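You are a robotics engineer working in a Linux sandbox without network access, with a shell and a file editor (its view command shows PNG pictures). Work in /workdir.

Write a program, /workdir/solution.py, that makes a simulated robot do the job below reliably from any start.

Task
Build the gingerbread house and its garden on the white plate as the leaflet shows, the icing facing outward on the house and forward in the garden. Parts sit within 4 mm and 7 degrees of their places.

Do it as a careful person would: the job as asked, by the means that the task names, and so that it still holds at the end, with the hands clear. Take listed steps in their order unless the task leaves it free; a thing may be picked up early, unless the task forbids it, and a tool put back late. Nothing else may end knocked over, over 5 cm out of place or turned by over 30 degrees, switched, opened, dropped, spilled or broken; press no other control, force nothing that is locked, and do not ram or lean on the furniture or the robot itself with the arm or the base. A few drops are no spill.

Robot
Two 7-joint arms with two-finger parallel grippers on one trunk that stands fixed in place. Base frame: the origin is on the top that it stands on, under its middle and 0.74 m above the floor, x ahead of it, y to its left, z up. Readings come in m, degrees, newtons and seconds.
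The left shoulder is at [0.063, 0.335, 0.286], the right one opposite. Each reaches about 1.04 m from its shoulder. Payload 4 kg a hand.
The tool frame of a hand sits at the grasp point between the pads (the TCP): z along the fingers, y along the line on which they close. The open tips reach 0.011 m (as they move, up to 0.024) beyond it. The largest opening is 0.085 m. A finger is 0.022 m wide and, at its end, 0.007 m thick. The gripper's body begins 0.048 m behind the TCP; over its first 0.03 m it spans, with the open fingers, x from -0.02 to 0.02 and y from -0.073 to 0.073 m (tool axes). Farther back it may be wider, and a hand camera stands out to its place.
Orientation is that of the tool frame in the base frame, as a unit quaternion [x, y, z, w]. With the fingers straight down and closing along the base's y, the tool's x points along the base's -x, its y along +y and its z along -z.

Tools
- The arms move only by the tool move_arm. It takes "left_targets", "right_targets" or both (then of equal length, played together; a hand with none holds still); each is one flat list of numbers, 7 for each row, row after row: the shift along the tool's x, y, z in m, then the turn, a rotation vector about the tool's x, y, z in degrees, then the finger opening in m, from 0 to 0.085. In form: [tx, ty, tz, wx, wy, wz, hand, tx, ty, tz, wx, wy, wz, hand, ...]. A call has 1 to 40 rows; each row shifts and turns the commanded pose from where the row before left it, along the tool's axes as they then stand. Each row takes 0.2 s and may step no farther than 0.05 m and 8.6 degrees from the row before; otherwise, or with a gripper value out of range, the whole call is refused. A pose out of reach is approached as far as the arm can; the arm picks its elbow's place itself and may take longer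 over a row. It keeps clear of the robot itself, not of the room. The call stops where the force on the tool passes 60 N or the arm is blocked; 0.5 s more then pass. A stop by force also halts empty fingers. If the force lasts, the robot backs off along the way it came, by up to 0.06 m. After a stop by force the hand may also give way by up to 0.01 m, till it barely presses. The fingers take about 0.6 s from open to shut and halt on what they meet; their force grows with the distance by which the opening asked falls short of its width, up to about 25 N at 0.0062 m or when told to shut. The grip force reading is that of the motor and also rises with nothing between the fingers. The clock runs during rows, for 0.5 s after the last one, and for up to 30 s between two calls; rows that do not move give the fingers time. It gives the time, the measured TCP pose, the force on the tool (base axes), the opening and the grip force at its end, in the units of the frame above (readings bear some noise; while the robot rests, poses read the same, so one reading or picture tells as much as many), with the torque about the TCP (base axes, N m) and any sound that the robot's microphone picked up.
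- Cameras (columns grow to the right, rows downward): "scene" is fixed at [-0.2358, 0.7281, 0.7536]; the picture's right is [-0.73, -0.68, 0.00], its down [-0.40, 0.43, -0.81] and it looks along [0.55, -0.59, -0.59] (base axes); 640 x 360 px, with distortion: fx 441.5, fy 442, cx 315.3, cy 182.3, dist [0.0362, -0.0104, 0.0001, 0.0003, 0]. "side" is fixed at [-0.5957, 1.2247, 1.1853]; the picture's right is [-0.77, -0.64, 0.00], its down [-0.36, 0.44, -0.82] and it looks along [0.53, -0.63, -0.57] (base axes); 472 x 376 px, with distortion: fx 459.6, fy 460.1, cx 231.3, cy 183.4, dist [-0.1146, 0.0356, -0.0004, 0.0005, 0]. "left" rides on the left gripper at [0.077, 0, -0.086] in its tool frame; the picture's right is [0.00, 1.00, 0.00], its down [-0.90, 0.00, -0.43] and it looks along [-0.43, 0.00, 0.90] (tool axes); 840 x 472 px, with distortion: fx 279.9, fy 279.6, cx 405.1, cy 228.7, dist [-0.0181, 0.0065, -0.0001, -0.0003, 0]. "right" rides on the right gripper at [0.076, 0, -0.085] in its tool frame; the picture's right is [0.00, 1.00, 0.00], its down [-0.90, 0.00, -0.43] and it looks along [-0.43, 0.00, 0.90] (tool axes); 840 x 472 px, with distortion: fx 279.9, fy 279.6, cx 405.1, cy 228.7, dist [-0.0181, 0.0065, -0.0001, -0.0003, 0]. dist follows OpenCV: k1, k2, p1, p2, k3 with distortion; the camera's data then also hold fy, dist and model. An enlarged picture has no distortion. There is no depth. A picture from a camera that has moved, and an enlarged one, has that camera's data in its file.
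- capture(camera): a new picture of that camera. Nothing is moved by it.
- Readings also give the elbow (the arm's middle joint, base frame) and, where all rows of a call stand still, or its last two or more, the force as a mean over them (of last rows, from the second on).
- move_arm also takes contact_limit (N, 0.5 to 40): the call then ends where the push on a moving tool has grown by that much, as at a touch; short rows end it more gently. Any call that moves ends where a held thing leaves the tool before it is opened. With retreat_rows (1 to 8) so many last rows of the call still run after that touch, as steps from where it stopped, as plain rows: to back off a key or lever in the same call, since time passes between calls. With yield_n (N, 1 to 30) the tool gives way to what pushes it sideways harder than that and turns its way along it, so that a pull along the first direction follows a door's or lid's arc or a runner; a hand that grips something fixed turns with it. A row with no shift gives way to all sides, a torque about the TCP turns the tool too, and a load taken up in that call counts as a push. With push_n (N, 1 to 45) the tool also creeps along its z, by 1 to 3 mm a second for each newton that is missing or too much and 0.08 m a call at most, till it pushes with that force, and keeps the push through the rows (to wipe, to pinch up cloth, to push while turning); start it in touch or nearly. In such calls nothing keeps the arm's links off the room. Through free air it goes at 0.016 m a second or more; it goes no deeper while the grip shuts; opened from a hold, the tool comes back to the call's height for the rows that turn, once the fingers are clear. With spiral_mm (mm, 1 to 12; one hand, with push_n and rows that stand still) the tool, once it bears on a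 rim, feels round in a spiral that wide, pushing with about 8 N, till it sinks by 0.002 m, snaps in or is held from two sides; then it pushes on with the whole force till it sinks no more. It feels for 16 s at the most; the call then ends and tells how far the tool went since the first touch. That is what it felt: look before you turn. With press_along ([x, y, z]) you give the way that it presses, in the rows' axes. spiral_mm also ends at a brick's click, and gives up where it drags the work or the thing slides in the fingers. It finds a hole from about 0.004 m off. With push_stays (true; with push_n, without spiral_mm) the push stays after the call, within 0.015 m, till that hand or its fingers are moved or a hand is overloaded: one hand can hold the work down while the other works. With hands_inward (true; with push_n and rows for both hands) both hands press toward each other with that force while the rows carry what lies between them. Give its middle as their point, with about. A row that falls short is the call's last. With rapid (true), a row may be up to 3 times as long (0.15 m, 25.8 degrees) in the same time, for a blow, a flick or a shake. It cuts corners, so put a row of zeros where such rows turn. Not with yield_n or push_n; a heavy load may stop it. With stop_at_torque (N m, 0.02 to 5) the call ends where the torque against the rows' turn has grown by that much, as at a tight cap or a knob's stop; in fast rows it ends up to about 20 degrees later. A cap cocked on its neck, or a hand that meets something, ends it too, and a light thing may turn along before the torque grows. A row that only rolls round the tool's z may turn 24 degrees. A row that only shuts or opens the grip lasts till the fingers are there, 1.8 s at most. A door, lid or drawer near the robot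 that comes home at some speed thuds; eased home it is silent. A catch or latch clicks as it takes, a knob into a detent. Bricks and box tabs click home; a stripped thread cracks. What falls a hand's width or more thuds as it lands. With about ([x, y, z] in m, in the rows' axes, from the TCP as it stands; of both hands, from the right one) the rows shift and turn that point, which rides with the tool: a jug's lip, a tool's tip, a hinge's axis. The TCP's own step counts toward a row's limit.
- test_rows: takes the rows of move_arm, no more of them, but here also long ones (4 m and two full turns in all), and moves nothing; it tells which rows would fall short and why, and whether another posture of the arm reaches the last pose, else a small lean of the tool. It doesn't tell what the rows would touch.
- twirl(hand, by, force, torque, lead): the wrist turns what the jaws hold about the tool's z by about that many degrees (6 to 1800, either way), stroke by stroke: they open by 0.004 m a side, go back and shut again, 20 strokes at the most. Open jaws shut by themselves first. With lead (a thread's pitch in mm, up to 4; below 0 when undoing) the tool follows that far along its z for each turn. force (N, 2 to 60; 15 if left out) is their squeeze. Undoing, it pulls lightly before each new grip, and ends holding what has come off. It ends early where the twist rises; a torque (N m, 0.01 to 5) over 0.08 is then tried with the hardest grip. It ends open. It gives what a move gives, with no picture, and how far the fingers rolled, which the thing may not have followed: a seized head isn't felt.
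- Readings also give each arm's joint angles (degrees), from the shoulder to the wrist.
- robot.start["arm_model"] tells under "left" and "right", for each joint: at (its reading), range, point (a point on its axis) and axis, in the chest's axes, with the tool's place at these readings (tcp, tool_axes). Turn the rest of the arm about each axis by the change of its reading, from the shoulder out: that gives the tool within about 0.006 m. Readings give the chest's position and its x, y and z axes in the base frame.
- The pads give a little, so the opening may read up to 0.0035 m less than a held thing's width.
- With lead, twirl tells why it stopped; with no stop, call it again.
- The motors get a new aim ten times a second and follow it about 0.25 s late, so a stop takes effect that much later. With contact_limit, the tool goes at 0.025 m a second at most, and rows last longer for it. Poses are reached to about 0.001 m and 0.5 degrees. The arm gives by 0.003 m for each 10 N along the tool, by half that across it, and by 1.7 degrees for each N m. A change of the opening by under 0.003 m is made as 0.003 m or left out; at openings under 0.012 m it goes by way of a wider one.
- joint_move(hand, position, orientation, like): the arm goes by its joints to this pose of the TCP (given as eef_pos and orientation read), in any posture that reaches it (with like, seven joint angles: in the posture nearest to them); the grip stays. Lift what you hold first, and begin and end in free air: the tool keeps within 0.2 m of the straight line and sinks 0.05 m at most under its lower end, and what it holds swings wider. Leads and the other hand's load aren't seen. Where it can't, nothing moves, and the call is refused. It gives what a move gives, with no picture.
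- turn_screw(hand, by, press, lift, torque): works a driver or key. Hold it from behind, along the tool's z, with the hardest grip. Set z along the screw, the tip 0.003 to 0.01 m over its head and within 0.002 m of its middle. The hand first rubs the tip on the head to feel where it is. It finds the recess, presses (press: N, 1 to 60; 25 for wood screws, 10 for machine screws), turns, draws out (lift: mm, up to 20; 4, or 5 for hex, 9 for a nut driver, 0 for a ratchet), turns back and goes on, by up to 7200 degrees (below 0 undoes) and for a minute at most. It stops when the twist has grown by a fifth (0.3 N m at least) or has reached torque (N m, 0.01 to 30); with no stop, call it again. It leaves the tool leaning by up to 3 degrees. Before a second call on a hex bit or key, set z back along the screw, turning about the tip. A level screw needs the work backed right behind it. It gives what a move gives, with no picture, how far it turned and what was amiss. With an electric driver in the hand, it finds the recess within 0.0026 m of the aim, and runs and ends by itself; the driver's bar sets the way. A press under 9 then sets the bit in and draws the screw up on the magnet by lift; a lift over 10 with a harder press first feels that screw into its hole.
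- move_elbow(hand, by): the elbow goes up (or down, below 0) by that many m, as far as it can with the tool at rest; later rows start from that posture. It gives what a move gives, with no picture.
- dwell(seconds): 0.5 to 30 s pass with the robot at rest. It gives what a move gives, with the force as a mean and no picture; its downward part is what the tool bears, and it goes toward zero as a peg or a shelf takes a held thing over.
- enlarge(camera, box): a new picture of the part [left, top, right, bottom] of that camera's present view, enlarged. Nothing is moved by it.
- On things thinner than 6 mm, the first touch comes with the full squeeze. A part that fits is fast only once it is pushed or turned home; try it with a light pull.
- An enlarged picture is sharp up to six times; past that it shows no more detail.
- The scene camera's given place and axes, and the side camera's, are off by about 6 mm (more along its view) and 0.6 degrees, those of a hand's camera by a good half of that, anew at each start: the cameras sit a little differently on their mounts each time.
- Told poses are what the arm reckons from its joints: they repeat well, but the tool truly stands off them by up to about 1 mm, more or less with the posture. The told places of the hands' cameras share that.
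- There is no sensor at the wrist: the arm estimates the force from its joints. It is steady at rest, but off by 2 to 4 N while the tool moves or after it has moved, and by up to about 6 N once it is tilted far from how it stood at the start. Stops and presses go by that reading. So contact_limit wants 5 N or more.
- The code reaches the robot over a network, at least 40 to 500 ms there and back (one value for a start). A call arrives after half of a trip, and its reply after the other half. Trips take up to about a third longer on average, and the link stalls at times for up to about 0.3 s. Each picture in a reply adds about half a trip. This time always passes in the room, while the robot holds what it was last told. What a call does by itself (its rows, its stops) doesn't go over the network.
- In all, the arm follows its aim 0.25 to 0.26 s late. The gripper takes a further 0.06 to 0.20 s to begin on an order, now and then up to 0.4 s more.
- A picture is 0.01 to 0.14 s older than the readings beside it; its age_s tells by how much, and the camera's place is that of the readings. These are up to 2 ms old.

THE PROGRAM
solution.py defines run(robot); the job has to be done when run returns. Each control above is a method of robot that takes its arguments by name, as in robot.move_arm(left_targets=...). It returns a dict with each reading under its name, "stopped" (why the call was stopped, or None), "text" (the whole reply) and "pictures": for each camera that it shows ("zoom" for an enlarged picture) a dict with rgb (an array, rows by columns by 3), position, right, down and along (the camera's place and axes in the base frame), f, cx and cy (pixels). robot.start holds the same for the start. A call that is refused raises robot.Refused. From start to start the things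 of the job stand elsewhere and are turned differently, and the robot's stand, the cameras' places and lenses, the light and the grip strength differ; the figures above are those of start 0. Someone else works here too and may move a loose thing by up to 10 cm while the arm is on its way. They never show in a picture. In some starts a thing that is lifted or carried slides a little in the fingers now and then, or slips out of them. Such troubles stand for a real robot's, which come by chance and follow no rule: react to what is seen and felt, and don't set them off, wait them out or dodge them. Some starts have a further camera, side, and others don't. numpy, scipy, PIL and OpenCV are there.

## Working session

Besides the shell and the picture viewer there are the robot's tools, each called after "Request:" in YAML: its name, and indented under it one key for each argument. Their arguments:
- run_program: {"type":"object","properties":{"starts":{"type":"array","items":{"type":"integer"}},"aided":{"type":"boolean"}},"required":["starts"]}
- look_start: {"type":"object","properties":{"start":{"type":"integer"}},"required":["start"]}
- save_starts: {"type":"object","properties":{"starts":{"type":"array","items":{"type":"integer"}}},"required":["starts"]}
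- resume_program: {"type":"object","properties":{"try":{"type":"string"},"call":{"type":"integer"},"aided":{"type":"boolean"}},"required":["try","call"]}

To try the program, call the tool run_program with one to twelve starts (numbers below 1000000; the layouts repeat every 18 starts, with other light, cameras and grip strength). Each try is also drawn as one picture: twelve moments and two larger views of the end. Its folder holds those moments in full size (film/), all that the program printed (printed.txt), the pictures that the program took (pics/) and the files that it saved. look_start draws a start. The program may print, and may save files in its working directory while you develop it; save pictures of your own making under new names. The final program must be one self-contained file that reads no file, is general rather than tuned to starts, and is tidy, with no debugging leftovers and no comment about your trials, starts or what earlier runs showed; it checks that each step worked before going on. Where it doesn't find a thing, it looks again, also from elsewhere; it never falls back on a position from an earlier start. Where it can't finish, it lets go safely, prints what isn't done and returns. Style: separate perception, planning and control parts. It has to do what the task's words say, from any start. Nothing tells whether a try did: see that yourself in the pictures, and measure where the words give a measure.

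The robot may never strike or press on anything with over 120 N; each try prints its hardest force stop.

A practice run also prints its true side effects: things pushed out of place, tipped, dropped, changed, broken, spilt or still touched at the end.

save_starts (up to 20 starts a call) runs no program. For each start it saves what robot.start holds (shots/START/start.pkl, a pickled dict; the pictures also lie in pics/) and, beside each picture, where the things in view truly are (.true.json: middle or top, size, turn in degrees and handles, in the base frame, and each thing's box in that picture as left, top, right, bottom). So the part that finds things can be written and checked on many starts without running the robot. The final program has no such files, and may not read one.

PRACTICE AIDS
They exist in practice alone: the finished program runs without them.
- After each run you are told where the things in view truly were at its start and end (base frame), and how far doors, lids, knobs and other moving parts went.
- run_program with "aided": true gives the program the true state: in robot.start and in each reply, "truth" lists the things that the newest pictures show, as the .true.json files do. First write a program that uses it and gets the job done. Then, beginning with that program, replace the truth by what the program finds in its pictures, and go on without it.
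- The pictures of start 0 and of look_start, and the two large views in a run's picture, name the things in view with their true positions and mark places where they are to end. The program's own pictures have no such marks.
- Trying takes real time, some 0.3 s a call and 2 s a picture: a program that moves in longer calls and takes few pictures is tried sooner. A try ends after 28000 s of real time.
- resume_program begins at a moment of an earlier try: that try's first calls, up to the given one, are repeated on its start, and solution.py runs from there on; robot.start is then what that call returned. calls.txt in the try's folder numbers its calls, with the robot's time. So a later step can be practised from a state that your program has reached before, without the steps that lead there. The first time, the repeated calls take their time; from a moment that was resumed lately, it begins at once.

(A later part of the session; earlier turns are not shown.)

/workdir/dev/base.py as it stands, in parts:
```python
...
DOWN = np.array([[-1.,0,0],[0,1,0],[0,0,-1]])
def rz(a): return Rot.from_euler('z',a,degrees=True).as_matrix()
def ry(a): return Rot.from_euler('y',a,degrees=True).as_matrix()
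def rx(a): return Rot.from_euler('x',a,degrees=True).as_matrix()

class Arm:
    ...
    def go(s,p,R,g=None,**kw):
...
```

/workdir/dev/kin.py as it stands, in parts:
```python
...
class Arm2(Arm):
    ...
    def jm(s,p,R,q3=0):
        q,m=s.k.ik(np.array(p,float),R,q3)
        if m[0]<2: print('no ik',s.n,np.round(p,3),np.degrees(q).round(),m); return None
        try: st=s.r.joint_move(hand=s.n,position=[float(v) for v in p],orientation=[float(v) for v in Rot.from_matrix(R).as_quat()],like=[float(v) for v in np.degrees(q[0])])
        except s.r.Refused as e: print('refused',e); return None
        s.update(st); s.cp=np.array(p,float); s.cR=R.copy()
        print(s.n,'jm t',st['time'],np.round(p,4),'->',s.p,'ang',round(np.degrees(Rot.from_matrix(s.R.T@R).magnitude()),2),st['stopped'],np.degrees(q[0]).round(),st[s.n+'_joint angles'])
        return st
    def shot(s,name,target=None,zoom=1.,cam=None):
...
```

```bash
cd /workdir; cat > dev/e10.py <<'E'
def T(st,name): return sorted([t for t in st['truth'] if t['name']==name],key=lambda t:-t['centre'][0])
def run(robot):
    import builtins
    f=open('log.txt','w')
    global print
    print=lambda *a: builtins.print(*a,file=f,flush=True)
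    L=Arm2(robot,'left',robot.start); R=Arm2(robot,'right',robot.start)
    st0=robot.start
    def seq(A,gs,name,reopen=0.005):
        out=[]
        for g in gs:
            g=float(g)/1000
            s=robot.move_arm(**{A.n+'_targets':([0,0,0,0,0,0,g+reopen]*2 if reopen else [])+[0,0,0,0,0,0,g]*2}); A.g=g
            out.append('%.1f:%.1f/%.1f'%(g*1000,s[A.n+'_finger_gap']*1000,s[A.n+'_gripper_force']))
            if s[A.n+'_gripper_force']>33: break
        print('##',name,' '.join(out),s[A.n+'_ft_force'],s['text'][-80:])
    def away(A,p,Rg,g): A.go(p,Rg,g); A.go(p-Rg[:,2]*0.05,Rg); A.go(p-Rg[:,2]*0.05+[0,0,0.12],Rg)
    R.jm([0.36,-0.35,0.30],rz(-90)@DOWN)
    t=T(st0,'side wall biscuit')[0]; c=np.array(t['centre'])
    for off,yaw in ((0.0015,0),(0,3),(-0.0025,2)):
        Rg=rz(-90+yaw)@DOWN; p=np.r_[c[0]+off+0.0003,c[1],0.069-0.018+0.024]
        L.jm(p+[0,0,0.09],Rg); L.go(p+[0,0,0.06],Rg,0.02); L.go(p,Rg,0.018); seq(L,[6.4]*4,'wall %s %s'%(off,yaw)); L.shot('wall%d'%yaw,p,2); away(L,p,Rg,0.02)
    t=T(st0,'roof biscuit')[0]; b=np.r_[t['centre'][:2],0.0116+0.002+0.024]; Rg=rz(0)@DOWN
    L.jm(b+[0,0,0.1],Rg); L.go(b+[0,0,0.05],Rg,0.03); L.go(b,Rg); seq(L,np.arange(19,10,-0.5),'knob'); L.shot('knob',b,2); away(L,b,Rg,0.03)
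    L.jm([0.36,0.40,0.35],rz(90)@DOWN)
    t=T(st0,'gingerbread man')[0]; b=np.r_[t['centre'][:2],0.0645]+rz(t['yaw'])@[0,0.0017,0]; Rg=rz(t['yaw']-90)@DOWN; p=b+[0,0,0.018]
    R.jm(p+[0,0,0.1],Rg); R.go(p+[0,0,0.05],Rg,0.034); R.go(p,Rg); seq(R,np.arange(23,14,-0.5),'head'); R.shot('head',p,2); away(R,p,Rg,0.034)
    t=T(st0,'yellow lollipop')[0]; b=np.r_[t['centre'][:2],0.0665]; Rg=ry(30)@rz(180)@DOWN; p=b-Rg[:,2]*0.014
    R.jm(p+[0,0,0.1],Rg); R.go(p+[0,0,0.05],Rg,0.036); R.go(p,Rg); seq(R,np.arange(23,13,-0.5),'lolly'); R.shot('lolly',p,2); away(R,p,Rg,0.036)
    t=T(st0,'candy stick')[0]; b=np.array(t['centre']); Rg=rz(t['yaw']+90)@rx(-30)@rz(180)@DOWN; p=b-Rg[:,2]*0.020
    R.jm(p+[0,0,0.1],Rg); R.go(p-Rg[:,2]*0.04,Rg,0.022); R.go(p,Rg); seq(R,list(np.arange(12.5,5.9,-0.5))+[0],'candy'); R.shot('candy',p,2); away(R,p,Rg,0.022)
E
sed -i 's/rx(-30)@rz(180)@DOWN; p=b-Rg/rx(30)@rz(180)@DOWN; p=b-Rg/' dev/e10.py; python3 -c "
import sys; sys.path.insert(0,'dev')
exec(open('dev/base.py').read())
print((rx(30)@rz(180)@DOWN)[:,2])"; cat dev/base.py dev/kin.py dev/e10.py > solution.py
```

```text
[ 0.         0.5       -0.8660254]
```

Request:
run_program:
  starts: [2,4]
  aided: true

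```text
start 2: the program ran to its end; ended at 227 s after 122 calls; force stops 0; side effects: gb wall0 broken; gb man broken; gb roof0 broken; gb yellow broken; picture: runs/013_start2/film.png
truly, at the start (base frame, m): building plate middle [0.262, -0.007, 0.008], turned -86.0 degrees; door gable middle [0.368, 0.384, 0.063], turned -90.0 degrees; window gable middle [0.443, 0.384, 0.063], turned -90.0 degrees; side wall biscuit middle [0.299, 0.384, 0.037], turned -90.0 degrees; side wall biscuit middle [0.234, 0.384, 0.037], turned -90.0 degrees; biscuit tree middle [0.407, -0.244, 0.043], turned -98.0 degrees; biscuit tree middle [0.395, -0.329, 0.043], turned -98.0 degrees; gingerbread man middle [0.382, -0.413, 0.04], turned -98.0 degrees; biscuit fence middle [0.23, -0.223, 0.026], turned -98.0 degrees; biscuit fence middle [0.314, -0.236, 0.026], turned -98.0 degrees; roof biscuit middle [0.411, 0.249, 0.016], turned -90.0 degrees; roof biscuit middle [0.267, 0.249, 0.016], turned -90.0 degrees; candy stick middle [0.249, -0.403, 0.021], turned -98.0 degrees; red lollipop middle [0.258, -0.36, 0.014], turned 82.0 degrees; yellow lollipop middle [0.225, -0.324, 0.042], turned -98.0 degrees; yellow t-shirt middle [0.589, 0.03, 0.04], its own corners (two of the hem, then the upper outer ends) [[0.508, 0.035, 0.007], [0.584, 0.053, 0.006], [0.605, -0.068, 0.006], [0.528, 0.103, 0.008]], the middle of its top edge [0.681, -0.023, 0.007], 17% lying open
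truly, at the end (base frame, m): building plate middle [0.262, -0.007, 0.008], turned -86.0 degrees; door gable middle [0.367, 0.384, 0.063], turned -90.0 degrees; window gable middle [0.442, 0.385, 0.063], turned -90.0 degrees; side wall biscuit middle [9.299, -6.702, -60.708], turned -89.0 degrees; side wall biscuit middle [0.233, 0.384, 0.037], turned -90.0 degrees; biscuit tree middle [0.407, -0.245, 0.043], turned -98.0 degrees; biscuit tree middle [0.395, -0.329, 0.043], turned -98.0 degrees; gingerbread man middle [9.295, -10.702, -60.705], turned -98.0 degrees; biscuit fence middle [0.23, -0.223, 0.026], turned -98.0 degrees; biscuit fence middle [0.314, -0.236, 0.026], turned -98.0 degrees; roof biscuit middle [9.297, -13.702, -60.732], turned -90.0 degrees; roof biscuit middle [0.267, 0.249, 0.016], turned -90.0 degrees; candy stick middle [0.249, -0.403, 0.021], turned -98.0 degrees; red lollipop middle [0.258, -0.346, 0.014], turned -25.0 degrees; yellow lollipop middle [0.222, -0.324, 0.042], turned -99.0 degrees; blue biscuit tray middle [0.302, -0.315, 0.01], turned -98.0 degrees

start 4: the program ran to its end; ended at 240 s after 134 calls; force stops 0; side effects: gb wall0 broken; gb roof0 broken; picture: runs/013_start4/film.png
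truly, at the start (base frame, m): building plate middle [0.309, -0.017, 0.008], turned -87.0 degrees; door gable middle [0.368, 0.384, 0.063], turned -90.0 degrees; window gable middle [0.443, 0.384, 0.063], turned -90.0 degrees; side wall biscuit middle [0.299, 0.384, 0.037], turned -90.0 degrees; side wall biscuit middle [0.234, 0.384, 0.037], turned -90.0 degrees; biscuit tree middle [0.394, -0.231, 0.043], turned -91.0 degrees; biscuit tree middle [0.393, -0.316, 0.043], turned -91.0 degrees; gingerbread man middle [0.393, -0.401, 0.04], turned -91.0 degrees; biscuit fence middle [0.215, -0.234, 0.026], turned -91.0 degrees; biscuit fence middle [0.3, -0.235, 0.026], turned -91.0 degrees; roof biscuit middle [0.411, 0.249, 0.016], turned -90.0 degrees; roof biscuit middle [0.267, 0.249, 0.016], turned -90.0 degrees; candy stick middle [0.259, -0.409, 0.021], turned -91.0 degrees; red lollipop middle [0.331, -0.34, 0.014], turned -19.0 degrees; yellow lollipop middle [0.224, -0.334, 0.042], turned -91.0 degrees; yellow t-shirt middle [0.589, 0.03, 0.04], its own corners (two of the hem, then the upper outer ends) [[0.508, 0.035, 0.007], [0.584, 0.053, 0.006], [0.605, -0.068, 0.006], [0.528, 0.103, 0.008]], the middle of its top edge [0.681, -0.023, 0.007], 17% lying open
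truly, at the end (base frame, m): building plate middle [0.309, -0.017, 0.008], turned -87.0 degrees; door gable middle [0.368, 0.384, 0.063], turned -90.0 degrees; window gable middle [0.443, 0.384, 0.063], turned -90.0 degrees; side wall biscuit middle [9.299, -6.702, -60.708], turned -89.0 degrees; side wall biscuit middle [0.234, 0.384, 0.037], turned -90.0 degrees; biscuit tree middle [0.394, -0.23, 0.043], turned -91.0 degrees; biscuit tree middle [0.393, -0.315, 0.043], turned -91.0 degrees; gingerbread man middle [0.393, -0.4, 0.04], turned -91.0 degrees; biscuit fence middle [0.215, -0.234, 0.026], turned -91.0 degrees; biscuit fence middle [0.3, -0.235, 0.026], turned -91.0 degrees; roof biscuit middle [9.297, -13.702, -60.732], turned -90.0 degrees; roof biscuit middle [0.268, 0.249, 0.016], turned -90.0 degrees; candy stick middle [0.259, -0.409, 0.021], turned -91.0 degrees; red lollipop middle [0.345, -0.343, 0.014], turned -122.0 degrees; yellow lollipop middle [0.228, -0.334, 0.042], turned -89.0 degrees; blue biscuit tray middle [0.3, -0.315, 0.01], turned -91.0 degrees
```

```bash
cd /workdir; grep -h "##\|no ik\|refus" runs/013_*/log.txt | cut -c1-420
```

```text
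## wall 0.0015 0 6.4:7.1/4.0 6.4:6.8/5.3 6.4:6.8/4.9 6.4:6.8/5.4 [0.1, -0.5, -0.3] 3, -0.0, 0.2858]
## wall 0 3 6.4:7.7/7.2 6.4:7.7/5.3 6.4:6.5/0.0 6.4:6.8/0.0 [1.5, 0.2, 0.0] 3, -0.0, 0.2858]
## wall -0.0025 2 6.4:5.6/0.1 6.4:5.6/0.0 6.4:7.1/0.0 6.4:6.5/0.1 [1.4, 0.9, -0.4] 3, -0.0, 0.2858]
## knob 19.0:18.3/0.1 18.5:18.3/0.0 18.0:17.7/0.0 17.5:17.7/0.0 17.0:17.0/2.8 16.5:17.0/4.3 16.0:17.0/4.2 15.5:13.9/0.0 15.0:14.9/0.1 14.5:14.9/0.1 14.0:13.9/0.1 13.5:13.9/0.0 13.0:12.7/0.0 12.5:12.7/0.0 12.0:12.4/1.0 11.5:12.4/3.8 11.0:12.4/4.2 10.5:12.4/18.7 [0.0, -0.2, 0.0] 3, -0.0, 0.2858]
## head 23.0:22.9/0.1 22.5:22.9/0.1 22.0:21.7/0.0 21.5:21.7/0.0 21.0:20.8/0.1 20.5:20.8/0.1 20.0:20.8/2.7 19.5:20.8/3.6 19.0:20.8/5.5 18.5:20.8/8.4 18.0:20.8/14.9 17.5:20.8/15.9 17.0:14.9/0.1 16.5:16.4/0.1 16.0:16.4/0.0 15.5:15.2/0.1 15.0:15.2/0.0 14.5:14.3/0.2 [-0.7, 0.3, -0.1] 3, -0.0, 0.2858]
## lolly 23.0:23.6/0.2 22.5:23.2/2.3 22.0:22.9/3.1 21.5:21.7/0.0 21.0:21.1/1.2 20.5:21.1/3.4 20.0:21.1/3.6 19.5:19.2/36.0 [-0.7, -1.5, 1.1]  hand): the held thing left the tool; the commanded pose is now the measured one
## candy 12.5:12.7/0.0 12.0:12.1/0.0 11.5:12.1/0.0 11.0:10.9/0.5 10.5:10.9/0.2 10.0:10.9/2.9 9.5:10.9/5.6 9.0:10.9/7.3 8.5:10.9/21.9 8.0:10.9/24.5 7.5:10.9/22.6 7.0:10.9/23.8 6.5:10.9/24.3 6.0:10.9/26.9 0.0:10.9/36.7 [-0.6, 1.2, -1.0] 3, -0.0, 0.2858]
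## wall 0.0015 0 6.4:7.2/0.7 6.4:7.2/2.3 6.4:7.2/3.5 6.4:7.2/4.8 [0.7, -1.6, 0.7]  0.0001, 0.2858]
## wall 0 3 6.4:7.7/6.5 6.4:7.7/4.2 6.4:7.9/3.9 6.4:6.0/0.0 [0.8, -0.8, 0.1]  hand): the held thing left the tool; the commanded pose is now the measured one
## wall -0.0025 2 6.4:6.0/0.0 6.4:6.0/0.2 6.4:6.0/0.1 6.4:6.0/0.0 [2.3, -1.5, 0.8]  0.0001, 0.2858]
## knob 19.0:19.2/0.0 18.5:19.2/0.0 18.0:18.0/0.0 17.5:17.3/0.4 17.0:17.3/0.5 16.5:17.3/3.5 16.0:17.3/3.7 15.5:13.9/0.1 15.0:14.9/0.1 14.5:14.9/0.0 14.0:13.7/0.0 13.5:13.7/0.0 13.0:12.7/0.1 12.5:12.7/0.0 12.0:11.5/0.2 11.5:11.5/0.1 11.0:11.5/2.6 10.5:11.5/4.0 [-0.1, -0.9, 0.0]  0.0001, 0.2858]
## head 23.0:22.8/0.0 22.5:22.8/0.0 22.0:21.6/0.1 21.5:21.6/0.1 21.0:20.9/0.0 20.5:20.9/0.2 20.0:20.9/2.6 19.5:20.9/3.9 19.0:20.9/4.1 18.5:20.9/7.6 18.0:20.9/8.7 17.5:20.9/9.3 17.0:20.9/12.3 16.5:20.9/13.2 16.0:20.9/16.7 15.5:20.9/19.2 15.0:20.9/22.0 14.5:20.9/22.2 [-0.1, -0.6, 2.5]  0.0001, 0.2858]
## lolly 23.0:23.5/0.4 22.5:23.5/2.2 22.0:23.3/3.4 21.5:23.3/3.4 21.0:22.8/6.5 20.5:22.8/7.4 20.0:22.8/8.3 19.5:22.8/8.4 19.0:22.3/11.7 18.5:22.3/12.6 18.0:22.3/16.5 17.5:22.3/17.1 17.0:22.3/17.5 16.5:22.3/19.2 16.0:22.1/21.8 15.5:21.1/22.1 15.0:21.1/21.7 14.5:21.1/26.4 14.0:21.1/26.8 13.5:20.9/25.3 [1.2, -0.8, 1.9]  0.0001, 0.2858]
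## candy 12.5:12.5/0.1 12.0:12.5/0.1 11.5:11.3/0.5 11.0:11.3/0.3 10.5:10.8/1.1 10.0:10.8/4.2 9.5:10.8/6.8 9.0:10.8/8.4 8.5:10.8/8.3 8.0:10.8/7.7 7.5:10.8/22.5 7.0:10.8/24.7 6.5:10.8/25.0 6.0:10.8/18.6 0.0:10.8/44.8 [0.3, -0.6, 0.7]  0.0001, 0.2858]
```

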